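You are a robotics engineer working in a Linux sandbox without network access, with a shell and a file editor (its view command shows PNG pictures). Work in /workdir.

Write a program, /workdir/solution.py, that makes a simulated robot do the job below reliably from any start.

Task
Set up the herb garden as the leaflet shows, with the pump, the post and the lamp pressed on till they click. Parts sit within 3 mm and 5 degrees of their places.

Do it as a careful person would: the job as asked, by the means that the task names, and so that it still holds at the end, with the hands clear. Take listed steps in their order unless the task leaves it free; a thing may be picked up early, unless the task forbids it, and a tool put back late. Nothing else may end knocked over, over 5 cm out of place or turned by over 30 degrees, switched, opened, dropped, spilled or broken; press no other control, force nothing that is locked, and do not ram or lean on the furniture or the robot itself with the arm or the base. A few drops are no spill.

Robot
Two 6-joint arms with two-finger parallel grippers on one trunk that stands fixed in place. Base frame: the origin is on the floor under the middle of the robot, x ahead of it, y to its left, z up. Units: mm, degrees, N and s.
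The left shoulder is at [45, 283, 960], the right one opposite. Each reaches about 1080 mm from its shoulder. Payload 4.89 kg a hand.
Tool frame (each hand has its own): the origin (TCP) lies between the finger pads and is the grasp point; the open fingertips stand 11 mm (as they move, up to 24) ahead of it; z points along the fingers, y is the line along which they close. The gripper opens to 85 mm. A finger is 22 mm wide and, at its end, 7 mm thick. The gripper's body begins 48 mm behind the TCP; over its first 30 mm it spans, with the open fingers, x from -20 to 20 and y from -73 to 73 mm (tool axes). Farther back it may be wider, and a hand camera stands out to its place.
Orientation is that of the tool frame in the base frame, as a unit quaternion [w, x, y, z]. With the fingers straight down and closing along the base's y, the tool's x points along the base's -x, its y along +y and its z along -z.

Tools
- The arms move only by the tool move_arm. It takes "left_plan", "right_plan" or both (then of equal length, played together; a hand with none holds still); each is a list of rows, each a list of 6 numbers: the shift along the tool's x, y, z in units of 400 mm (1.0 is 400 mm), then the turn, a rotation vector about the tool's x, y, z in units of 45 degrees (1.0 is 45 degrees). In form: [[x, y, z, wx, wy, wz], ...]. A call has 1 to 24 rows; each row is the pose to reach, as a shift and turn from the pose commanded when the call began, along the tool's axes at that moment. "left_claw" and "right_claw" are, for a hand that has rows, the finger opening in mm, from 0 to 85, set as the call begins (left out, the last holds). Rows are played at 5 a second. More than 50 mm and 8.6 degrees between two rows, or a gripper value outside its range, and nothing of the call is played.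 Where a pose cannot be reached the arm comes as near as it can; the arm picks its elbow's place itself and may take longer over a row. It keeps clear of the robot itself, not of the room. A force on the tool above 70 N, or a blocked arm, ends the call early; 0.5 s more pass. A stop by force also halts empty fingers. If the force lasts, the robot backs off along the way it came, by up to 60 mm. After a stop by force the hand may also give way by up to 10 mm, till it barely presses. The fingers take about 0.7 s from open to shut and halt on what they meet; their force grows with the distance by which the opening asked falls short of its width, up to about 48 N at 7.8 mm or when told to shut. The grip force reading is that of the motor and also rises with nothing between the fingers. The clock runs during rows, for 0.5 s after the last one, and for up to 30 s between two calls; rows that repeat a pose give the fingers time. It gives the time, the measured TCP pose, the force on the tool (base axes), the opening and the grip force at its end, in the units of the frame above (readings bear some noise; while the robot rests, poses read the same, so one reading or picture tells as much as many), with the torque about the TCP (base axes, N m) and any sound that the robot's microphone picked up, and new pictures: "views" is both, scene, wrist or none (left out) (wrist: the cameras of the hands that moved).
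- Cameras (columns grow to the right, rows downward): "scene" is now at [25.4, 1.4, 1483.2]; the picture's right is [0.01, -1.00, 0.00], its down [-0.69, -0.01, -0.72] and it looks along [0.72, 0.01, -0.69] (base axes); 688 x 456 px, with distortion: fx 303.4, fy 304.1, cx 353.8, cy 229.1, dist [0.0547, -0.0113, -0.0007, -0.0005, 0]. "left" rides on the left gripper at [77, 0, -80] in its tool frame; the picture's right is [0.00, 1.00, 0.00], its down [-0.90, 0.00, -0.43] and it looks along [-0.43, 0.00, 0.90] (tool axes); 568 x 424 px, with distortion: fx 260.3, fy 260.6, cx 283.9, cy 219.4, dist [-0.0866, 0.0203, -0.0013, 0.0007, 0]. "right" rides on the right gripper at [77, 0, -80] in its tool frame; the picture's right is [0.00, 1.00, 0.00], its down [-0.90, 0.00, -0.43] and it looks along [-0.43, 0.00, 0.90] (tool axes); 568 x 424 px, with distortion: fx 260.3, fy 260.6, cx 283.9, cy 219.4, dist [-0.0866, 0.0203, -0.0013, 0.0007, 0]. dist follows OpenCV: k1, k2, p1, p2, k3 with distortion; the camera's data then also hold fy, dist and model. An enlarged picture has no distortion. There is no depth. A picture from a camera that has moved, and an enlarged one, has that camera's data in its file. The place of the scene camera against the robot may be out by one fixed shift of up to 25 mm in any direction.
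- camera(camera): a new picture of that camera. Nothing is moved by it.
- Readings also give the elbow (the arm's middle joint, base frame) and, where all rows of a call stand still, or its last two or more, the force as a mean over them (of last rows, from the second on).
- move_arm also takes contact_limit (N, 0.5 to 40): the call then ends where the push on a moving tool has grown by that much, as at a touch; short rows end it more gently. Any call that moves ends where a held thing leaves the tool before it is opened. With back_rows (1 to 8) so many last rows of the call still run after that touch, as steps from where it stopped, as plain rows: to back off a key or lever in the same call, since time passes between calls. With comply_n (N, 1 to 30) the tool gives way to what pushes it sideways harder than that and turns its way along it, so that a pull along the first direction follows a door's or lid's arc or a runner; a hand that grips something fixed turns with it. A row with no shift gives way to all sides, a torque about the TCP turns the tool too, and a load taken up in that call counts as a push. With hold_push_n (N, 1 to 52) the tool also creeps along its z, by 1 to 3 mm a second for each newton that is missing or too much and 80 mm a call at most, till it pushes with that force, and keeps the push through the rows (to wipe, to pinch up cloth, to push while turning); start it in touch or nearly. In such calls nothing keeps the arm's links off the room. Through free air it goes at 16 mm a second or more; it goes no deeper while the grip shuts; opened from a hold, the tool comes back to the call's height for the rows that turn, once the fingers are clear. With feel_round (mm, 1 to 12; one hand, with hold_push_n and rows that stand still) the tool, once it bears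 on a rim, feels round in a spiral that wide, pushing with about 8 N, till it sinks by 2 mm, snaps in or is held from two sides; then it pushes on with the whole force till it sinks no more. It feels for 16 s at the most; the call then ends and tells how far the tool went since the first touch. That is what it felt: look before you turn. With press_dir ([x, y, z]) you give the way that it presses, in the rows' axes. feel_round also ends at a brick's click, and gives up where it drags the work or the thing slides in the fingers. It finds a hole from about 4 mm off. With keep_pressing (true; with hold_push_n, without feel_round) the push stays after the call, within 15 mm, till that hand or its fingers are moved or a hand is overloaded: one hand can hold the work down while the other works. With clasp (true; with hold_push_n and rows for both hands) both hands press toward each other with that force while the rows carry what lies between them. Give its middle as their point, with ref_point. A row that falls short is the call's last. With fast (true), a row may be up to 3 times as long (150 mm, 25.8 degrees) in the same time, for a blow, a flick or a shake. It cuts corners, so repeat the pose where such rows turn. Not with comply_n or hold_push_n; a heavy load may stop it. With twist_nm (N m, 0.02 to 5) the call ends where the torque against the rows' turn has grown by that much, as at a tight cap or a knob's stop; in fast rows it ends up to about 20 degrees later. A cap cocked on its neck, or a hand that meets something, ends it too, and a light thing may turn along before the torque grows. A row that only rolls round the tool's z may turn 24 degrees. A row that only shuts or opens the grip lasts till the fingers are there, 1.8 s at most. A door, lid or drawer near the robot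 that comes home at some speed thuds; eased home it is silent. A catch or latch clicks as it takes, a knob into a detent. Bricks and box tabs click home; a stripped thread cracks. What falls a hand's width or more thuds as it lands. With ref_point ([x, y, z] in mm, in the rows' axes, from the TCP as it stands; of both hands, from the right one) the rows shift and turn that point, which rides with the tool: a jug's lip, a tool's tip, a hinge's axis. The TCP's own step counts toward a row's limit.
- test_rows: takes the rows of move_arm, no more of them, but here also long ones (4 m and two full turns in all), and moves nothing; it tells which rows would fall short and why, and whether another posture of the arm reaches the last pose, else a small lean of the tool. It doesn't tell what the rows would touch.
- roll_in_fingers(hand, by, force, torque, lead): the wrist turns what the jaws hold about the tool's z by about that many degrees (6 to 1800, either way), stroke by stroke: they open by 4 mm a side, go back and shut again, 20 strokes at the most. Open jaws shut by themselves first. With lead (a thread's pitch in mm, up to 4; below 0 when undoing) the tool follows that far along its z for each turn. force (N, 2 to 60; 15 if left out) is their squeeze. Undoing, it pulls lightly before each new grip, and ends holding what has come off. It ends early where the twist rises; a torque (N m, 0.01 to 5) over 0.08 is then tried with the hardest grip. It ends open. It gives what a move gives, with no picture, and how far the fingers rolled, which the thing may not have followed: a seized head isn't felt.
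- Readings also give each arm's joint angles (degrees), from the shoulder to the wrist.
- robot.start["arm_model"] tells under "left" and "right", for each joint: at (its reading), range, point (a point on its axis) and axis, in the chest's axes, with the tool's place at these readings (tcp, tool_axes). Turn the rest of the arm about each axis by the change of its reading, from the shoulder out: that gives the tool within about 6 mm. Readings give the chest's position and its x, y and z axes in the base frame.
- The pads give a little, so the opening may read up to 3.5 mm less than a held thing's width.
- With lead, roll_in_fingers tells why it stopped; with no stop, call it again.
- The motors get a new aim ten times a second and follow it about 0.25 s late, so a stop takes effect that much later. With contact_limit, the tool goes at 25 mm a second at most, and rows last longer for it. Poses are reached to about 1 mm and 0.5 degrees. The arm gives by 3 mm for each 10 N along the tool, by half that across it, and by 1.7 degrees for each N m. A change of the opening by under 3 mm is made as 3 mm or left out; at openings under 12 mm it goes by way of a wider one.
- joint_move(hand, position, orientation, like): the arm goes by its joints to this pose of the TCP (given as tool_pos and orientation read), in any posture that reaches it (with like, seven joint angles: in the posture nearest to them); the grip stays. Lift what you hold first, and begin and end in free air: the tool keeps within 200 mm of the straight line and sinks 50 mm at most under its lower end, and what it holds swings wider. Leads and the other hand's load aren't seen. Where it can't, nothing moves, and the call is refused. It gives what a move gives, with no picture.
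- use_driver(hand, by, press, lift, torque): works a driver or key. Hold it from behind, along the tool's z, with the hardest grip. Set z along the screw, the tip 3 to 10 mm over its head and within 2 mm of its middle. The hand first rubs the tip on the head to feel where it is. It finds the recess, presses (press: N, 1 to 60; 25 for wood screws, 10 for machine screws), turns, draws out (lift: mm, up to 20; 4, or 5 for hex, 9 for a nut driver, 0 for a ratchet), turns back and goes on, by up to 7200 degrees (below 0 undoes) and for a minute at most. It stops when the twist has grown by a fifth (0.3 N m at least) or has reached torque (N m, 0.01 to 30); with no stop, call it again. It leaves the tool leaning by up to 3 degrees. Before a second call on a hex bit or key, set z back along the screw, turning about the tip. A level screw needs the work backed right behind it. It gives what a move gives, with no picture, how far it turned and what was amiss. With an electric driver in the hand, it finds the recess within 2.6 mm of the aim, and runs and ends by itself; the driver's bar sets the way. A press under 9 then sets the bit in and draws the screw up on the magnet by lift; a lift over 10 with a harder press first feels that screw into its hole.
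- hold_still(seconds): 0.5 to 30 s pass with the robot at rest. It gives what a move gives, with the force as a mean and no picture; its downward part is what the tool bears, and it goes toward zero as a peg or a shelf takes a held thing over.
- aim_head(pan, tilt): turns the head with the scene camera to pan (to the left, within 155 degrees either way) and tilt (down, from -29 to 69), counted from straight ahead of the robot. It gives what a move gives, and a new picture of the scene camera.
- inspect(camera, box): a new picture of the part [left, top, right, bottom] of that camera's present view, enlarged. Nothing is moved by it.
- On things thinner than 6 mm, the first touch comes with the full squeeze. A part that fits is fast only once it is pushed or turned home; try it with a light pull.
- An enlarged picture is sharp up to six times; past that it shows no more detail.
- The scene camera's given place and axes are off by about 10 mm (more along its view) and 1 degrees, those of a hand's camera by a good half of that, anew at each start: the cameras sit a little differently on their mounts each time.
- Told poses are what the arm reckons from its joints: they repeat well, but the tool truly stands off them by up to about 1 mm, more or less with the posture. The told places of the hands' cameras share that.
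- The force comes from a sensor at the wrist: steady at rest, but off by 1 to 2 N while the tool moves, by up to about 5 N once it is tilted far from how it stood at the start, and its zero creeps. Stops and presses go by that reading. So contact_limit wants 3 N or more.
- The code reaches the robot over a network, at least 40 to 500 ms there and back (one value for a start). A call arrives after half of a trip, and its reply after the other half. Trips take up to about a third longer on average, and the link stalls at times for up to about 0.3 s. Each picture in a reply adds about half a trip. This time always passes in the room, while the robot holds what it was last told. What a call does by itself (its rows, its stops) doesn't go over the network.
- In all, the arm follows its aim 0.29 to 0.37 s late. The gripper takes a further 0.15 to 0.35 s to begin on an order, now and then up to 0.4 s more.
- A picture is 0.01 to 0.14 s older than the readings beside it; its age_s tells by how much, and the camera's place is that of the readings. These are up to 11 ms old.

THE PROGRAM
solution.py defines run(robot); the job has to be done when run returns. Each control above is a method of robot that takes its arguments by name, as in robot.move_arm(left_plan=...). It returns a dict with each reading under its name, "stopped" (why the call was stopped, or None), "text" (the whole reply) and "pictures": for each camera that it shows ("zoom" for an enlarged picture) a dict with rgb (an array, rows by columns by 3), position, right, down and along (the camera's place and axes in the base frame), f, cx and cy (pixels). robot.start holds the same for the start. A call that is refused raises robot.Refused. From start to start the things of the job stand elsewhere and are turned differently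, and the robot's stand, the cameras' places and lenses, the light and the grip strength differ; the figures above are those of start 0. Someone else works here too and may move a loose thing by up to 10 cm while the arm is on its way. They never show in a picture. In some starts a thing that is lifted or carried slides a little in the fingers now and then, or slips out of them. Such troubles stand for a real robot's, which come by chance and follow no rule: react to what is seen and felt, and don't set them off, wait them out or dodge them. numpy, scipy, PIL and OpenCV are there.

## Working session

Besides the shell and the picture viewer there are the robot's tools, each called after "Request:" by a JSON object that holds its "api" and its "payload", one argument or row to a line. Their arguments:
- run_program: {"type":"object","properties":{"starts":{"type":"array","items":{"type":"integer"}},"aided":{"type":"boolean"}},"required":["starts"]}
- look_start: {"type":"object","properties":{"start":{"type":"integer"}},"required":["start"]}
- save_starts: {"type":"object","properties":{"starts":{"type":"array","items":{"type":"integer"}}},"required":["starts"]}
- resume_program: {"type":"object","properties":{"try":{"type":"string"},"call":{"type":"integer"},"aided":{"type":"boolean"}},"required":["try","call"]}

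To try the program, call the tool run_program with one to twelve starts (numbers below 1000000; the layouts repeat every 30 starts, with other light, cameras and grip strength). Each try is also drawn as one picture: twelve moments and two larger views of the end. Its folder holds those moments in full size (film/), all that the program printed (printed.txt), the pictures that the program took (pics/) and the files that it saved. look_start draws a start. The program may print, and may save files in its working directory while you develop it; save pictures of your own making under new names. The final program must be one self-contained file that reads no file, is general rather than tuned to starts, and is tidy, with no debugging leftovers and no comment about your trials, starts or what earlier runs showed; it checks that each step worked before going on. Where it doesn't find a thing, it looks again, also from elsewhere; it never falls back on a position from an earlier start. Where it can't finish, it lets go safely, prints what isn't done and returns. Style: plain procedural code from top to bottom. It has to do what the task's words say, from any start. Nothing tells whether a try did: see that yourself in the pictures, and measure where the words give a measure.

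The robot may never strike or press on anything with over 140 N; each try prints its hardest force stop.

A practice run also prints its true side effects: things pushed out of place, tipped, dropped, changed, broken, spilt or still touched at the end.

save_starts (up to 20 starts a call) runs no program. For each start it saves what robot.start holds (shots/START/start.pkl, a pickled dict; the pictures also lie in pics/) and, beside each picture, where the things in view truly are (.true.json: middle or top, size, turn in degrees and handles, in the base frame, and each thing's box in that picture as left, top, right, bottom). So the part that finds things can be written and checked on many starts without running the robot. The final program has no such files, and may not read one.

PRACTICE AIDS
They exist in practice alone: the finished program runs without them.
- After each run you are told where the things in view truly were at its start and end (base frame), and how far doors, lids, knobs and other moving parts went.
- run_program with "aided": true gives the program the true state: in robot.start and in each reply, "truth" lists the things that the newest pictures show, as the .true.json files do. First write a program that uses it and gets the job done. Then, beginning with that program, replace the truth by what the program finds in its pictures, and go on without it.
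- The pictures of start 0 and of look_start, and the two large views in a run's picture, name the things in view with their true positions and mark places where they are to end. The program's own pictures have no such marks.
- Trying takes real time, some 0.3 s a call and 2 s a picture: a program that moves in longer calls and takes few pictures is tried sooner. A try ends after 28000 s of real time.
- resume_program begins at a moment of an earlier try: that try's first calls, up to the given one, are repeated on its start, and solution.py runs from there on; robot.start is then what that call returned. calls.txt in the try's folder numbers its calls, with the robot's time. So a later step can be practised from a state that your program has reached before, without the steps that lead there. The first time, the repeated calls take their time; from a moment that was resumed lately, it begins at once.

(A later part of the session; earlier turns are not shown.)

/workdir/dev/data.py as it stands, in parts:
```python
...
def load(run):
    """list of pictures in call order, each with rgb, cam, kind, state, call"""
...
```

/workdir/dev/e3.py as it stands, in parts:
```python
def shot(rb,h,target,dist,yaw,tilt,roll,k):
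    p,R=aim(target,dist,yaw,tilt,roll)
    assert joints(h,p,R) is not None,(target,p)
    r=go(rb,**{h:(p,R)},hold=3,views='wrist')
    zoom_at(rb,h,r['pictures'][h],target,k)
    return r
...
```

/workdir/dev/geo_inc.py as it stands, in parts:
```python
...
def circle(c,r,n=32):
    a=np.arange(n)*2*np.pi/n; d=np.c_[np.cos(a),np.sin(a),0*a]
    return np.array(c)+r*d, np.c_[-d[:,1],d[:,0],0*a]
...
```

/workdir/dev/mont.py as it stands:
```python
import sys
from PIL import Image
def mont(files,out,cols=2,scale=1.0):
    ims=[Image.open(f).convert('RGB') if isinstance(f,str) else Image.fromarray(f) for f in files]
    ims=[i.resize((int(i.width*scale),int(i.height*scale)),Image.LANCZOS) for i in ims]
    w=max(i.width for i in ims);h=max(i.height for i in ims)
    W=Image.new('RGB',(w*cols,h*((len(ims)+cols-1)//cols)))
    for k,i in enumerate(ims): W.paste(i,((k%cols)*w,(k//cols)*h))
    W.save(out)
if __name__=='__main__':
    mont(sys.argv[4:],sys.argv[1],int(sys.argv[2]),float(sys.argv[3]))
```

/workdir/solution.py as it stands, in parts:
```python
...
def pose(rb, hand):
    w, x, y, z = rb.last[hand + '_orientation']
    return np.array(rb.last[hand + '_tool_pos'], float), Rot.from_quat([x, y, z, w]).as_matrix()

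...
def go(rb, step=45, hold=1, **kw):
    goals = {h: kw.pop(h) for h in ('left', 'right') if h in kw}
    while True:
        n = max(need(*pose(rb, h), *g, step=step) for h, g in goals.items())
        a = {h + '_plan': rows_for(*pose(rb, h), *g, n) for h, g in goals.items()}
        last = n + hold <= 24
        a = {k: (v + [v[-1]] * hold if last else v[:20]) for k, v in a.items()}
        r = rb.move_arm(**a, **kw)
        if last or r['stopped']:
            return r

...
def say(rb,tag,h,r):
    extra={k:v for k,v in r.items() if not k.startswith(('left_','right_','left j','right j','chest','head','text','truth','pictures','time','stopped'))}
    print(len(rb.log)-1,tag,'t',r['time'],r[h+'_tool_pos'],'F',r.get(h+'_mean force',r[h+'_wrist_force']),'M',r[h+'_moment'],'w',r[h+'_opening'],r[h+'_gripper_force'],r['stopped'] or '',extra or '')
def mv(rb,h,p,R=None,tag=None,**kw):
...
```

```bash
mkdir -p /workdir/src && cd /workdir
cat > src/a_base.py <<'EOF'
"""Set up the herb garden in the leaflet's order: pump, deck, baskets, plugs, domes, cap, post, lamp.

Lengths are in mm and angles in degrees. A pose is a 4 x 4 matrix in the base frame.
"""
import cv2
import numpy as np
from numpy.linalg import inv, norm
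from scipy import ndimage
from scipy.spatial.transform import Rotation

SIDE = {'left': 1, 'right': -1}
OTHER = {'left': 'right', 'right': 'left'}
UP = np.array([0., 0., 1.])
TABLE = 730.

NOW = {}        # the robot and its latest readings
MOUNT = {}      # hand -> pose of its camera in its tool frame
LOAD = {}       # hand -> balls (x, y, z, radius; tool frame) that cover what it carries
WORLD = {}      # name -> pose of a large thing
PARTS = []      # the small round parts: kind, pose, and whether they are fitted


# ---------------------------------------------------------------- geometry

def pose(point, axes=np.eye(3)):
    T = np.eye(4)
    T[:3, :3], T[:3, 3] = axes, point
    return T


def shift(x, y, z):
    return pose((x, y, z))


def turn(axis, angle):
    return pose(0, Rotation.from_euler(axis, angle, degrees=True).as_matrix())


def flat(point, yaw):
    return pose(point) @ turn('z', yaw)


def apply(T, points):
    return np.asarray(points, float) @ T[:3, :3].T + T[:3, 3]


def unit(v):
    return v / (norm(v, axis=-1, keepdims=True) + 1e-12)


def angle_between(a, b):
    return np.degrees(np.arccos(np.clip((unit(a) * unit(b)).sum(-1), -1, 1)))


def yaw_of(T):
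    return np.degrees(np.arctan2(T[1, 0], T[0, 0]))


def difference(A, B):
    """Distance and angle between two poses."""
    return norm(A[:3, 3] - B[:3, 3]), np.degrees(Rotation.from_matrix(A[:3, :3].T @ B[:3, :3]).magnitude())


def grid(*axes):
    return np.stack(np.meshgrid(*axes, indexing='ij'), -1).reshape(-1, len(axes)).astype(float)


def pointing_down(yaw, lean=0):
    """Tool orientation with the fingers down; with yaw 0 a positive lean points them ahead."""
    return turn('z', yaw) @ turn('y', 180 - lean)


def solid(T, centre, half, radius=0):
    """An obstacle: a box in the frame T, grown by radius in x and y."""
    return inv(T @ pose(centre)), np.array(half, float), radius


def gaps(points, solids):
    """Distance from each point to the nearest solid."""
    best = np.full(points.shape[:-1], 500.)
    for T, half, radius in solids:
        x, y, z = np.moveaxis(np.abs(apply(T, points)) - half, -1, 0)
        side = np.hypot(np.maximum(x, 0), np.maximum(y, 0)) + np.minimum(np.maximum(x, y), 0) - radius
        best = np.minimum(best, np.hypot(np.maximum(side, 0), np.maximum(z, 0)) + np.minimum(np.maximum(side, z), 0))
    return best


# ---------------------------------------------------------------- arm and gripper model

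def fingertip(opening):
    """How far the fingertips stand ahead of the TCP."""
    return np.sqrt(57.5 ** 2 - (opening / 2 - 5.5) ** 2) - 33


def gripper_balls(opening):
    tip, y = fingertip(opening), opening / 2
    finger = [(x, y + dy, tip - 2, 2) for x in (-8.5, -3, 3, 8.5) for dy in (2, 5)]
    finger += [(x, y + 3.5, tip - dz, 3.5) for x in (-7.5, 7.5) for dz in (9, 17, 27)]
    finger += [(x, y + 9.5, tip - dz, 4) for x in (-4, 4) for dz in (16, 25, 34)]
    finger += [(x, y + 14, tip - 50, 13) for x in (-5, 5)] + [(0, y / 2 + 38, tip - 70, 19), (0, 40, -72, 25)]
    balls = np.array(finger)
    body = [(0, 0, -72, 28), (0, 0, -105, 44), (0, 0, -145, 46), (80, 0, -92, 34), (55, 0, -115, 25), (-48, 0, -92, 28)]
    return np.vstack([balls, balls * [1, -1, 1, 1], body])


def arm_model(hand, points, fingers):
    """For TCP points and finger directions: wrist axis, how far the arm could stretch yet, and link centres."""
    side = SIDE[hand]
    base = np.array([60., 420. * side, 960.])
    wrist = points - 242 * fingers
    d = wrist - base
    swing = np.arctan2(d[:, 1], d[:, 0]) + side * np.arcsin(np.minimum(134 / norm(d[:, :2], axis=1), 1))
    ahead = np.c_[np.cos(swing), np.sin(swing), 0 * swing]
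    across = np.cross(UP, ahead)
    axis = unit(np.cross(fingers, across))
    cuff = wrist - 100 * axis + side * 134 * across
    length = norm(cuff - base, axis=1)
    rise = np.arctan2(cuff[:, 2] - base[2], ((cuff - base) * ahead).sum(1))
    rise += np.arccos(np.clip((425 ** 2 + length ** 2 - 392 ** 2) / (850 * length), -1, 1))
    elbow = base + 425 * (np.cos(rise)[:, None] * ahead + np.sin(rise)[:, None] * UP)
    links = [wrist + 50 * fingers, wrist, wrist - 50 * axis, wrist - 100 * axis, cuff - side * 67 * across]
    links += [cuff + k * (elbow - cuff) for k in (0, .15, .3, .5, .75, 1)]
    spare = np.minimum(805 - length, length - 250)
    spare = np.minimum(spare, 500 * (.88 - np.abs((fingers * across).sum(1))))
    return axis, spare, np.stack(links, 1)


def wrist_spin(hand, poses):
    axis = arm_model(hand, poses[:, :3, 3], poses[:, :3, 2])[0]
    return np.degrees(np.arctan2(-(axis * poses[:, :3, 1]).sum(1), -(axis * poses[:, :3, 0]).sum(1)))


def spun(hand, points, fingers, spins):
    """Tool poses from TCP points, finger directions and angles of the last joint."""
    back = -arm_model(hand, points, fingers)[0]
    angle = np.radians(spins)[:, None]
    x = np.cos(angle) * back - np.sin(angle) * np.cross(fingers, back)
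    poses = np.tile(np.eye(4), (len(points), 1, 1))
    poses[:, :3] = np.stack([x, np.cross(fingers, x), fingers, points], 2)
    return poses


def reachable(hand, poses, reserve=0, spin_limit=168):
    spare = arm_model(hand, poses[:, :3, 3], poses[:, :3, 2])[1]
    return (spare >= reserve) & (np.abs(wrist_spin(hand, poses)) <= spin_limit)


def clearance(hand, poses, balls, solids):
    """Least distance of the balls (tool frame) and of the arm from the solids, for each tool pose."""
    points = np.einsum('nij,kj->nki', poses[:, :3, :3], balls[:, :3]) + poses[:, None, :3, 3]
    links = arm_model(hand, poses[:, :3, 3], poses[:, :3, 2])[2]
    radii = np.r_[balls[:, 3], np.full(links.shape[1], 60)]
    return (gaps(np.concatenate([points, links], 1), solids) - radii).min(1)


# ---------------------------------------------------------------- motion

def act(control, **arguments):
    reply = getattr(NOW['robot'], control)(**arguments)
    NOW.update(reply)
    if reply.get('heard'):
        NOW['sounds'].append(str(reply['heard']))
    return reply


def tool(hand):
    w, x, y, z = NOW[hand + '_orientation']
    return pose(NOW[hand + '_tool_pos'], Rotation.from_quat([x, y, z, w]).as_matrix())


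def opening(hand):
    return float(np.clip(NOW[hand + '_opening'], 0, 85))


def play(hand, poses, grip=None, **options):
    """Move through closely spaced poses. Returns why it stopped early, or None."""
    if grip is not None:
        options[hand + '_claw'] = float(np.clip(grip, 0, 85))
    for k in range(0, len(poses), 20):
        steps = inv(tool(hand)) @ np.array(poses[k:k + 20])
        rows = np.c_[steps[:, :3, 3] / 400, Rotation.from_matrix(steps[:, :3, :3]).as_rotvec(degrees=True) / 45]
        stopped = act('move_arm', **{hand + '_plan': rows.tolist()}, **options)['stopped']
        if stopped:
            return stopped
    return None


def slide(hand, goal, step=25, **options):
    """Move in a straight line."""
    start = tool(hand)
    distance, angle = difference(start, goal)
    count = int(max(distance / step, angle / 6)) + 1
    spin = Rotation.from_matrix(start[:3, :3].T @ goal[:3, :3]).as_rotvec()
    poses = [pose(start[:3, 3] + k * (goal - start)[:3, 3], start[:3, :3] @ Rotation.from_rotvec(k * spin).as_matrix())
             for k in np.arange(1, count + 1) / count]
    return play(hand, poses + [goal], **options)


def set_grip(hand, width):
    return act('move_arm', **{hand + '_plan': [[0] * 6] * 3, hand + '_claw': float(np.clip(width, 0, 85))})


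def path_through(hand, stops):
    """Rows between stops (point, finger direction, wrist spin), so that the wrist never passes its end."""
    poses = []
    for first, second in zip(stops, stops[1:]):
        if np.abs(first - second).max() < 1e-6:
            continue
        fine = first + np.linspace(0, 1, 41)[:, None] * (second - first)
        T = spun(hand, fine[:, :3], unit(fine[:, 3:6]), fine[:, 6])
        turns = np.degrees(Rotation.from_matrix(np.swapaxes(T[:-1, :3, :3], 1, 2) @ T[1:, :3, :3]).magnitude())
        effort = np.r_[0, np.cumsum(np.maximum(norm(np.diff(fine[:, :3], axis=0), axis=1) / 38, turns / 7.5))]
        share = np.interp(np.linspace(0, effort[-1], int(effort[-1]) + 2)[1:], effort, np.linspace(0, 1, 41))
        rows = first + np.r_[share, 1][:, None] * (second - first)
        poses.extend(spun(hand, rows[:, :3], unit(rows[:, 3:6]), rows[:, 6]))
    return np.array(poses)


def withdrawn(hand, stop, height, pull):
    """A stop raised to height and drawn toward the shoulder, by pull or as far as reach demands."""
    inward = unit(np.array([60, 420 * SIDE[hand], stop[2]]) - stop[:3])
    points = stop[:3] + max(height - stop[2], 0) * UP + np.arange(pull, 500, 10)[:, None] * inward
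    spare = arm_model(hand, points, np.tile(stop[3:6], (len(points), 1)))[1]
    return np.r_[points[np.argmax(spare >= 0)], stop[3:]]


def route(hand, goal, width):
    """A clear path to goal, high over all loose things."""
    ends = np.array([tool(hand), goal])
    first, last = np.c_[ends[:, :3, 3], ends[:, :3, 2], wrist_spin(hand, ends)]
    balls = np.vstack([gripper_balls(width), gripper_balls(opening(hand)), LOAD.get(hand, np.empty((0, 4)))])
    solids = obstacles(hand) + [solid(np.eye(4), (0, 0, TABLE), (3000, 3000, 85))]
    room = clearance(hand, ends, balls, solids)
    best, best_path = -np.inf, None
    for height, pull in [(0, 0)] + [(h, p) for p in (0, 120, 250) for h in (0, 980, 1060, 1140, 1220)]:
        vias = [withdrawn(hand, stop, max(height, first[2], last[2]), pull) for stop in (first, last)]
        path = path_through(hand, [first] + vias * (best_path is not None) + [last])
        wanted = (room + .2 * norm(path[:, None, :3, 3] - ends[:, :3, 3], axis=2)).min(1).clip(max=25)
        margin = (clearance(hand, path, balls, solids) - wanted).min()
        margin -= 100 * (~reachable(hand, path, -6, 175)).any()
        if margin > best:
            best, best_path = margin, path
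        if best > -2:
            break
    if best < -18:
        raise RuntimeError('the %s hand finds no clear way' % hand)
    return best_path


def travel(hand, goal, grip=None):
    """Go to a pose through free air. Returns False if the way was cut short by losing the load."""
    for _ in range(3):
        distance, angle = difference(tool(hand), goal)
        if distance < 12 and angle < 3:
            if distance > 1.5 or angle > .6 or grip is not None:
                slide(hand, goal, grip=grip)
            return
        play(hand, route(hand, goal, opening(hand) if grip is None else grip), grip)
        grip = None
    raise RuntimeError('the %s hand does not get to where it should be' % hand)


def park(hand, grip=None):
    travel(hand, shift(490, 340 * SIDE[hand], 1090) @ pointing_down(0), grip)

EOF
cat > src/b_camera.py <<'EOF'

# ---------------------------------------------------------------- cameras and edge fitting

DRAWN_MOUNT = shift(77, 0, -80) @ turn('y', -25.5) @ turn('z', 90)
FREE, FIXED = 50, .001


def camera(picture):
    return picture['tool'] @ MOUNT[picture['hand']]


def project(picture, points):
    d = apply(inv(camera(picture)), points)
    return (d[..., :2] / np.maximum(d[..., 2:], 1) * picture['f'] + picture['centre']).astype('f4')


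def sample(image, pixels):
    """Image values at any array of pixel positions; NaN outside the image."""
    rows = pixels.reshape(-1, 2)
    padded = np.resize(rows, (len(rows) // 1024 + 1, 1024, 2)).astype('f4')
    values = cv2.remap(image, padded, None, cv2.INTER_LINEAR, borderValue=(np.nan,) * 4)
    return values.reshape((-1,) + image.shape[2:])[:len(rows)].reshape(pixels.shape[:-1] + image.shape[2:])


def prepared(hand, shot):
    told = pose(shot['position'], np.c_[shot['right'], shot['down'], shot['along']])
    rgb = shot['rgb'].astype('f4')
    return {'hand': hand, 'tool': told @ inv(DRAWN_MOUNT), 'f': shot['f'], 'centre': np.array([shot['cx'], shot['cy']]),
            'rgb': rgb, 'soft': cv2.GaussianBlur(np.sqrt(rgb + 4), (0, 0), .8)}


def snap(hand, target, span):
    """An enlarged picture from a hand's camera that covers span mm around the target."""
    lens = NOW['robot'].start['pictures'][hand]
    size = np.array(lens['rgb'].shape[1::-1], float)
    d = apply(inv(tool(hand) @ MOUNT[hand]), target)
    half = size / 2 * np.clip(span / d[2] * lens['f'] / size[0], 1 / 6, 1)
    middle = np.clip(d[:2] / d[2] * lens['f'] + [lens['cx'], lens['cy']], half, size - half)
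    box = [int(round(v)) for v in np.r_[middle - half, middle + half]]
    return prepared(hand, act('inspect', camera=hand, box=box)['pictures']['zoom'])


def aimed(target, distance, orientation):
    """The tool pose from which the camera sees the target clear of the fingers."""
    return pose(target) @ orientation @ inv(DRAWN_MOUNT @ turn('x', 12) @ shift(0, 0, distance))[:, :] * [0, 0, 0, 1] \
        + orientation * [1, 1, 1, 0]


def look(hand, target, distance, span, count, earlier=()):
    """Pictures of a target from reachable, unobstructed viewpoints that differ from each other and earlier ones."""
    leans = [np.eye(4)] + [turn('z', a) @ turn('y', b) @ turn('z', -a) for a in range(0, 360, 45) for b in (14, 28, 42)]
    poses = np.array([aimed(target, distance * k, lean @ pointing_down(yaw))
                      for k in (1, 1.3) for lean in leans for yaw in range(0, 360, 30)])
    poses = poses[reachable(hand, poses, 5, 150)]
    solids = obstacles(hand)
    poses = poses[clearance(hand, poses, gripper_balls(85), solids + [solid(np.eye(4), (0, 0, TABLE), (3000, 3000, 85))]) > 15]
    if not len(poses):
        return []
    eyes = (poses @ DRAWN_MOUNT)[:, :3, 3]
    sight = gaps(target + unit(eyes - target)[:, None] * np.arange(60, 200, 15)[:, None], solids).min(1)
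    merit = np.minimum(sight, 25) - .05 * norm(eyes - target, axis=1) - np.maximum(angle_between(eyes - target, UP) - 28, 0)
    pictures = []
    for _ in range(count):
        novelty = np.full(len(poses), 55.)
        for other in list(earlier) + pictures:
            apart = angle_between(eyes - target, camera(other)[:3, 3] - target)
            novelty = np.minimum(novelty, apart + .2 * angle_between(poses[:, :3, 0], other['tool'][:3, 0]))
        spins = wrist_spin(hand, np.vstack([poses, [tool(hand)]]))
        effort = .03 * np.abs(spins[:-1] - spins[-1]) + .01 * norm(poses[:, :3, 3] - tool(hand)[:3, 3], axis=1)
        travel(hand, poses[np.argmax(merit + novelty - effort)], 85)
        pictures.append(snap(hand, target, span))
    return pictures

EOF
python3 - <<'EOF'
s=open('/workdir/src/b_camera.py').read()
i=s.index("    return pose(target) @ orientation @ inv("); j=s.index("def look(")
s=s[:i]+"    seen = apply(DRAWN_MOUNT @ turn('x', 12), (0, 0, distance))\n    return pose(target) @ orientation @ pose(-seen)\n\n\n"+s[j:]
open('/workdir/src/b_camera.py','w').write(s)
EOF
cat > dev/rec.py <<'EOF'

import pickle
from PIL import Image
class Rec:
    def __init__(s, robot):
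        s.r = robot; s.start = robot.start; s.Refused = robot.Refused; s.log = []; s.last = dict(robot.start)
        s.keep('start', {}, robot.start)
    def keep(s, name, kw, r):
        d = {k: v for k, v in r.items() if k not in('pictures','text')}
        d['pictures'] = {c: {a: b for a, b in p.items() if a != 'rgb'} for c, p in (r.get('pictures') or {}).items()}
        for c, p in (r.get('pictures') or {}).items():
            fn = f'p{len(s.log):03d}_{c}.png'; d['pictures'][c]['file'] = fn
            Image.fromarray(p['rgb']).save(fn, compress_level=1)
        d['state'] = {k: v for k, v in {**s.last, **d}.items() if k.startswith(('left_', 'right_')) or k == 'time'}
        d['mount'] = {k: v.copy() for k, v in MOUNT.items()}; d['world'] = {k: np.copy(v) for k, v in WORLD.items()}; d['parts'] = [dict(p) for p in PARTS]
        s.log.append((name, kw, d))
        with open('log.pkl', 'ab') as f: pickle.dump(s.log[-1], f)
    def __getattr__(s, name):
        f = getattr(s.r, name)
        def g(**kw):
            r = f(**kw); s.keep(name, kw, r)
            s.last.update({k: v for k, v in r.items() if k != 'pictures'})
            return r
        return g
EOF
cat > dev/c1.py <<'EOF'
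def obstacles(hand):
    I=np.eye(4)
    return [solid(I,(885,-280,830),(35,65,105)),solid(I,(1200,0,850),(190,400,170)),solid(I,(0,-1570,900),(560,1000,500))]
def run(robot):
    rb=Rec(robot); NOW.update(robot.start,robot=rb,sounds=[])
    for h in SIDE: MOUNT[h]=DRAWN_MOUNT
    t=[t for t in robot.start['truth'] if t['name']=='garden tank'][0]; c=apply(flat([*t['centre'][:2],825],t['yaw']),(0,-14,0))
    park('left')
    for h,mid,views in(('right',(810,-255,750),[(0,12,470),(65,5,460),(0,-6,430),(-65,5,460)]),('left',(800,370,750),[(0,12,450),(60,5,430),(-60,5,430)])):
        for k,(yaw,lean,d) in enumerate(views):
            travel(h,aimed(np.array(mid),d,pointing_down(yaw,lean)),85)
            if k==0: snap(h,apply(tool(h),(0,0,-5)),150)
            snap(h,mid,1.5*d)
        m=np.array([900,40,800]); travel(h,aimed(m,470,pointing_down(-25*SIDE[h],25))); snap(h,m,760)
        look(h,c,300,420,3)
        park(h)
    for pan,tilt in((0,7),(-62,25),(-45,7),(65,30)):
        rb.aim_head(pan=pan,tilt=tilt)
EOF
cat > build.sh <<'EOF'
#!/bin/bash
# ./build.sh files... -> solution.py
cd /workdir; cat "$@" > solution.py; python3 -m py_compile solution.py
EOF
chmod +x build.sh; ./build.sh src/a_base.py src/b_camera.py dev/rec.py dev/c1.py; python3 -c "
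from solution import *
np.set_printoptions(precision=3,suppress=True)
print(DRAWN_MOUNT); T=aimed(np.array([810,-255,750]),470,pointing_down(0,12)); print(T, wrist_spin('right',T[None]))
T=aimed(np.array([810,-255,750]),430,pointing_down(0,-6)); print(arm_model('right',T[None,:3,3],T[None,:3,2])[1])
T=shift(513.3,-305.8,1032.5)@pointing_down(0); print(arm_model('right',T[None,:3,3],T[None,:3,2])[2][0,[1,3,5,-1]], spun('right',T[None,:3,3],T[None,:3,2],wrist_spin('right',T[None])))
"
```

```text
[[  0.     -0.903  -0.431  77.   ]
 [  1.      0.      0.      0.   ]
 [  0.     -0.431   0.903 -80.   ]
 [  0.      0.      0.      1.   ]]
[[  -0.978    0.       0.208  699.61 ]
 [   0.       1.       0.    -255.   ]
 [  -0.208    0.      -0.978 1111.972]
 [   0.       0.       0.       1.   ]] [-2.928]
[14.036]
[[ 513.3   -305.8   1274.5  ]
 [ 413.397 -301.408 1274.5  ]
 [ 407.511 -435.278 1274.5  ]
 [  31.49  -418.747 1384.041]] [[[  -1.     0.     0.   513.3]
  [   0.     1.     0.  -305.8]
  [  -0.     0.    -1.  1032.5]
  [   0.     0.     0.     1. ]]]
```

Request:
{"api": "run_program", "payload": {
  "starts": [10,20],
  "aided": true
}}

```text
start 10: the program ran to its end; ended at 76 s after 45 calls; force stops 0; side effects: none; picture: runs/013_start10/film.png
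truly, at the start (base frame, mm): garden tank middle [903.0, 104.0, 777.0], turned 18.0 degrees; planting deck middle [753.0, 435.0, 756.0], turned -93.0 degrees; green pod basket middle [725.0, -122.0, 764.0], turned -90.0 degrees; peat plug middle [780.0, -122.0, 767.0], turned -90.0 degrees; pod dome middle [842.0, -122.0, 765.0], turned -90.0 degrees; green pod basket middle [958.0, -161.0, 759.0], turned 99.0 degrees; peat plug middle [683.0, -156.0, 762.0], turned 84.0 degrees; pod dome middle [730.0, -214.0, 765.0], turned -74.0 degrees; green pod basket middle [725.0, -284.0, 764.0], turned -90.0 degrees; peat plug middle [780.0, -176.0, 767.0], turned -161.0 degrees; pod dome middle [842.0, -230.0, 765.0], turned -90.0 degrees; yellow pod basket middle [669.0, -264.0, 759.0], turned -173.0 degrees; peat plug middle [780.0, -284.0, 767.0], turned -90.0 degrees; pod dome middle [900.0, -173.0, 765.0], turned -90.0 degrees; yellow pod basket middle [725.0, -338.0, 764.0], turned -90.0 degrees; peat plug middle [675.0, -378.0, 762.0], turned 127.0 degrees
truly, at the end (base frame, mm): garden tank middle [903.0, 104.0, 777.0], turned 18.0 degrees; planting deck middle [753.0, 435.0, 756.0], turned -93.0 degrees; green pod basket middle [725.0, -122.0, 764.0], turned -90.0 degrees; peat plug middle [780.0, -122.0, 767.0], turned -90.0 degrees; pod dome middle [842.0, -122.0, 765.0], turned -90.0 degrees; green pod basket middle [958.0, -161.0, 759.0], turned 99.0 degrees; peat plug middle [683.0, -156.0, 762.0], turned 84.0 degrees; pod dome middle [730.0, -214.0, 765.0], turned -74.0 degrees; green pod basket middle [725.0, -284.0, 764.0], turned -90.0 degrees; peat plug middle [780.0, -176.0, 767.0], turned -161.0 degrees; pod dome middle [842.0, -230.0, 765.0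], turned -90.0 degrees; yellow pod basket middle [669.0, -264.0, 759.0], turned -173.0 degrees; peat plug middle [780.0, -284.0, 767.0], turned -90.0 degrees; pod dome middle [900.0, -173.0, 765.0], turned -90.0 degrees; yellow pod basket middle [725.0, -338.0, 764.0], turned -90.0 degrees; peat plug middle [675.0, -378.0, 762.0], turned 127.0 degrees

start 20: the program ran to its end; ended at 69 s after 41 calls; force stops 0; side effects: none; picture: runs/013_start20/film.png
truly, at the start (base frame, mm): garden tank middle [831.0, -9.0, 777.0], turned -177.0 degrees; planting deck middle [721.0, 341.0, 756.0], turned -90.0 degrees; green pod basket middle [675.0, -172.0, 764.0], turned -90.0 degrees; peat plug middle [730.0, -172.0, 767.0], turned -90.0 degrees; pod dome middle [792.0, -172.0, 765.0], turned -90.0 degrees; green pod basket middle [675.0, -280.0, 764.0], turned -90.0 degrees; peat plug middle [730.0, -226.0, 767.0], turned -90.0 degrees; pod dome middle [847.0, -230.0, 765.0], turned -95.0 degrees; green pod basket middle [675.0, -334.0, 764.0], turned -90.0 degrees; peat plug middle [730.0, -280.0, 767.0], turned -90.0 degrees; pod dome middle [979.0, -241.0, 747.0], turned 176.0 degrees; yellow pod basket middle [606.0, -365.0, 759.0], turned -81.0 degrees; peat plug middle [606.0, -222.0, 762.0], turned -17.0 degrees; pod dome middle [792.0, -334.0, 765.0], turned -90.0 degrees; yellow pod basket middle [706.0, -434.0, 759.0], turned -98.0 degrees; peat plug middle [730.0, -388.0, 767.0], turned -90.0 degrees
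truly, at the end (base frame, mm): garden tank middle [831.0, -9.0, 777.0], turned -177.0 degrees; planting deck middle [721.0, 341.0, 756.0], turned -90.0 degrees; green pod basket middle [675.0, -172.0, 764.0], turned -90.0 degrees; peat plug middle [730.0, -172.0, 767.0], turned -90.0 degrees; pod dome middle [792.0, -172.0, 765.0], turned -90.0 degrees; green pod basket middle [675.0, -280.0, 764.0], turned -90.0 degrees; peat plug middle [730.0, -226.0, 767.0], turned -90.0 degrees; pod dome middle [847.0, -230.0, 765.0], turned -95.0 degrees; green pod basket middle [675.0, -334.0, 764.0], turned -90.0 degrees; peat plug middle [730.0, -280.0, 767.0], turned -90.0 degrees; pod dome middle [979.0, -241.0, 747.0], turned 176.0 degrees; yellow pod basket middle [606.0, -365.0, 759.0], turned -81.0 degrees; peat plug middle [606.0, -222.0, 762.0], turned -17.0 degrees; pod dome middle [792.0, -334.0, 765.0], turned -90.0 degrees; yellow pod basket middle [706.0, -434.0, 759.0], turned -98.0 degrees; peat plug middle [730.0, -388.0, 767.0], turned -90.0 degrees
```

```bash
cd /workdir && rm -f v/a.png; cat > dev/lib.py <<'EOF'
import sys,glob,pickle,os,time; sys.path.insert(0,'/workdir/dev')
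from PIL import Image
from mont import mont
for f in sorted(glob.glob('/workdir/src/*.py')): exec(compile(open(f).read(),f,'exec'))
np.set_printoptions(precision=2,suppress=True,linewidth=170)
def log(run):
    out=[]
    with open(run+'/log.pkl','rb') as f:
        while True:
            try: out.append(pickle.load(f))
            except EOFError: return out
def pic(run,L,i):
    n,kw,d=L[i]; p=dict(d['pictures']['zoom']); p['rgb']=np.array(Image.open(run+'/'+p['file']))
    q=prepared(kw['camera'],p); q['call']=i; q['state']=d['state']; return q
def pics(run):
    L=log(run); return [pic(run,L,i) for i,(n,kw,d) in enumerate(L) if n=='inspect' and kw['camera']!='scene']
def truths(run):
    seen={}
    for n,kw,d in log(run):
        for t in d.get('truth') or []: seen[(t['name'],tuple(t['centre']))]=t
    return list(seen.values())
def u8(p): return np.clip(p['rgb'],0,255).astype('u1')
def dots(im,p,P,col=(255,0,255),k=1):
    for u,v in (project(p,P)+.5)*k-.5:
        if abs(u)<1e4 and abs(v)<1e4: cv2.circle(im,(int(u*8),int(v*8)),5,col,-1,cv2.LINE_AA,3)
    return im
EOF
python3 - <<'EOF'
exec(open('/workdir/dev/lib.py').read())
for r in('runs/013_start10','runs/013_start20'):
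    T=truths(r); print(len(T),[(t['name'],t['centre'],t['size'],t['yaw'],t['tilt']) for t in T[16:]])
P=pics('runs/013_start10'); print(len(P)); mont([u8(p) for p in P],'v/a.png',6,.6)
EOF
```

```text
16 []
16 []
17
```

View /workdir/v/a.png

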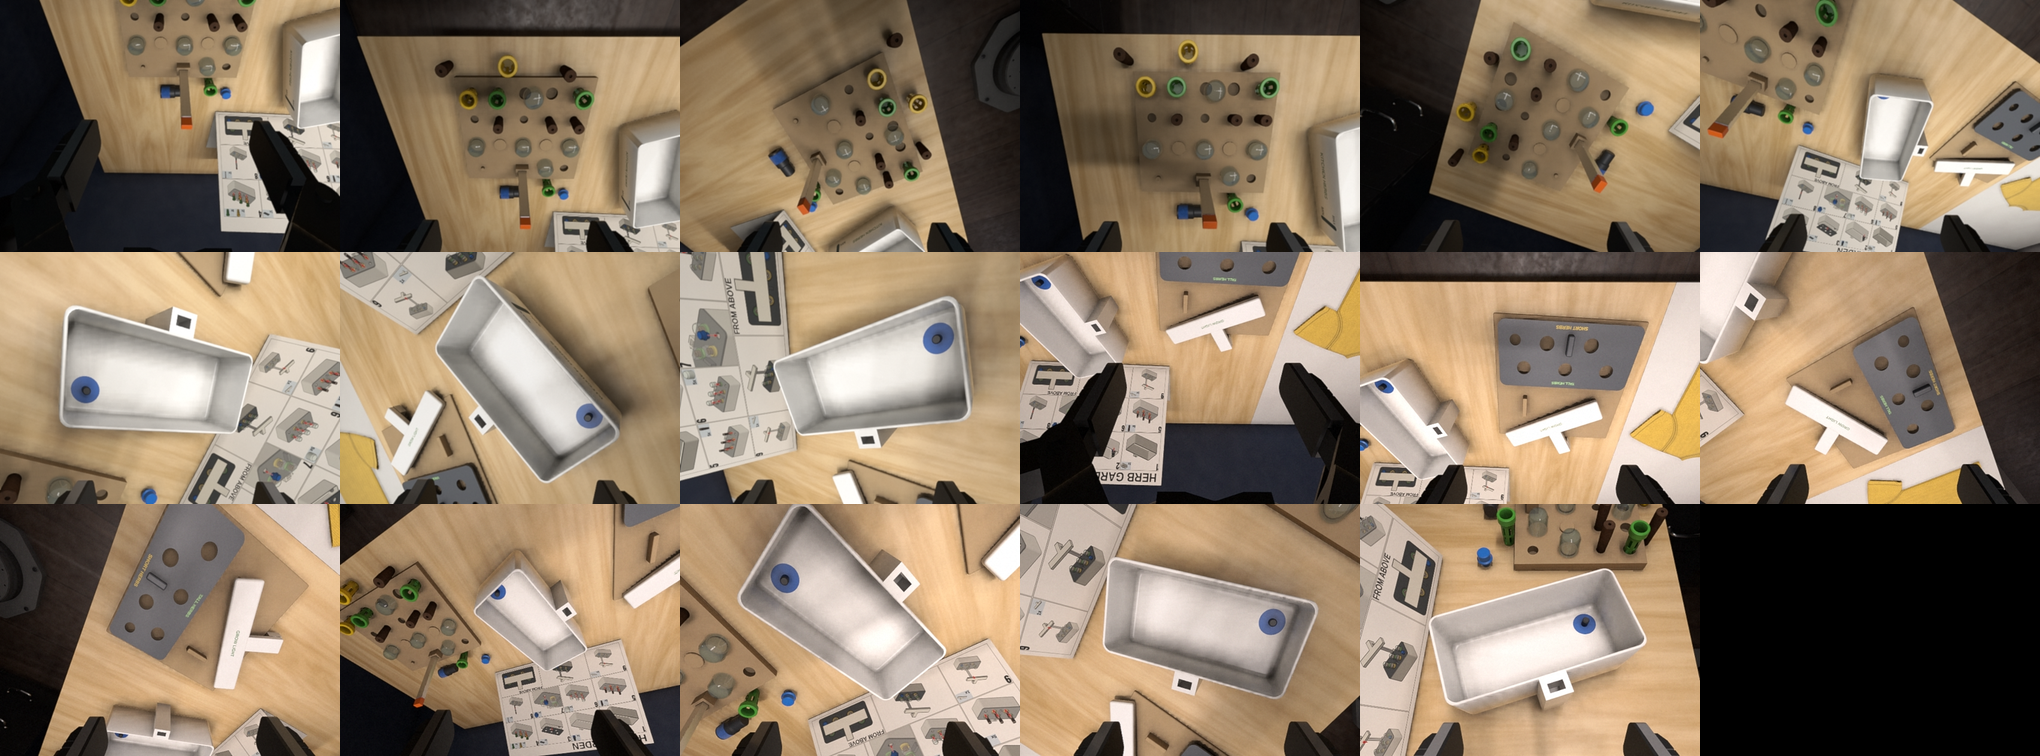

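```bash
cd /workdir && python3 - <<'EOF'
s=open('dev/c1.py').read()
s=s.replace("""        for k,(yaw,lean,d) in enumerate(views):""","""        travel(h,shift(660,130*SIDE[h],1040)@pointing_down(0,-14),85); snap(h,apply(tool(h),(0,0,-5)),150)
        for k,(yaw,lean,d) in enumerate(views):""").replace("            if k==0: snap(h,apply(tool(h),(0,0,-5)),150)\n","").replace("1.5*d","1.42*d")
s=s.replace("m=np.array([900,40,800]); travel(h,aimed(m,470,pointing_down(-25*SIDE[h],25))); snap(h,m,760)","m=np.array([980,40,830]); travel(h,aimed(m,520,pointing_down(-20*SIDE[h],35))); snap(h,m,800)")
s=s.replace("    for pan,tilt in","""    for h in SIDE:
        travel(h,shift(400,300*SIDE[h],1090)@pointing_down(180,30*0)@turn('y',-10)) if 0 else None
        travel(h,shift(400,330*SIDE[h],1090)@pointing_down(0,-50)); rb.camera(camera=h)
    for pan,tilt in""")
s=s.replace("        travel(h,shift(400,300*SIDE[h],1090)@pointing_down(180,30*0)@turn('y',-10)) if 0 else None\n","")
open('dev/c1.py','w').write(s)
EOF
./build.sh src/a_base.py src/b_camera.py dev/rec.py dev/c1.py
```

```text
(no output)
```

Request:
{"api": "run_program", "payload": {
  "starts": [0],
  "aided": true
}}

```text
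start 0: the program ran to its end; ended at 75 s after 49 calls; force stops 0; side effects: none; picture: runs/014_start0/film.png
truly, at the start (base frame, mm): garden tank middle [845.0, 36.0, 777.0], turned 75.0 degrees; planting deck middle [694.0, 370.0, 756.0], turned -90.0 degrees; green pod basket middle [674.0, -124.0, 759.0], turned 80.0 degrees; peat plug middle [730.0, -172.0, 767.0], turned -90.0 degrees; pod dome middle [792.0, -172.0, 765.0], turned -90.0 degrees; green pod basket middle [607.0, -215.0, 759.0], turned 178.0 degrees; peat plug middle [730.0, -226.0, 767.0], turned -90.0 degrees; pod dome middle [616.0, -334.0, 747.0], turned -91.0 degrees; green pod basket middle [675.0, -334.0, 764.0], turned -90.0 degrees; peat plug middle [730.0, -280.0, 767.0], turned -90.0 degrees; pod dome middle [792.0, -280.0, 765.0], turned -90.0 degrees; yellow pod basket middle [675.0, -226.0, 764.0], turned -90.0 degrees; peat plug middle [730.0, -334.0, 767.0], turned -90.0 degrees; pod dome middle [954.0, -253.0, 747.0], turned 38.0 degrees; yellow pod basket middle [646.0, -438.0, 759.0], turned -36.0 degrees; peat plug middle [730.0, -388.0, 767.0], turned -90.0 degrees
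truly, at the end (base frame, mm): garden tank middle [845.0, 36.0, 777.0], turned 75.0 degrees; planting deck middle [694.0, 370.0, 756.0], turned -90.0 degrees; filler stopper middle [942.0, -179.0, 744.0], turned 49.0 degrees; lamp hood middle [850.0, 437.0, 756.0], turned -83.0 degrees
```

```bash
cd /workdir && rm -f v/a.png; python3 - <<'EOF'
exec(open('/workdir/dev/lib.py').read())
r=sorted(glob.glob('runs/*_start0'))[-1]
T=truths(r); print(r,len(T),[(t['name'],t['centre'],t['size'],t['yaw'],t['tilt']) for t in T[16:]])
P=pics(r); print(len(P)); mont([u8(P[i]) for i in(0,5,9,13)],'v/a.png',4,.6)
EOF
```

```text
runs/014_start0 21 [('filler stopper', [942.0, -179.0, 744.0], [30.0, 30.0, 28.0], 49.0, 0), ('water pump', [860.0, -380.0, 782.0], [34.0, 34.0, 68.0], -90.0, 0), ('lamp post', [860.0, -280.0, 835.0], [20.0, 12.0, 200.0], -90.0, 0), ('lamp hood', [850.0, 437.0, 756.0], [240.0, 117.0, 36.0], -83.0, 9), ('pod dome', [792.0, -388.0, 765.0], [40.0, 40.0, 35.0], -90.0, 0)]
17
```

View /workdir/v/a.png

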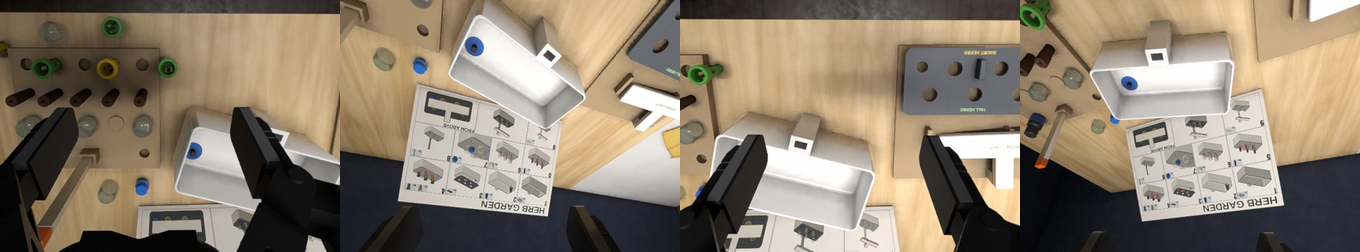

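```bash
cd /workdir
cmp <(cat src/a_base.py src/b_camera.py dev/rec.py dev/c1.py) solution.py && echo same
```

```text
same
```

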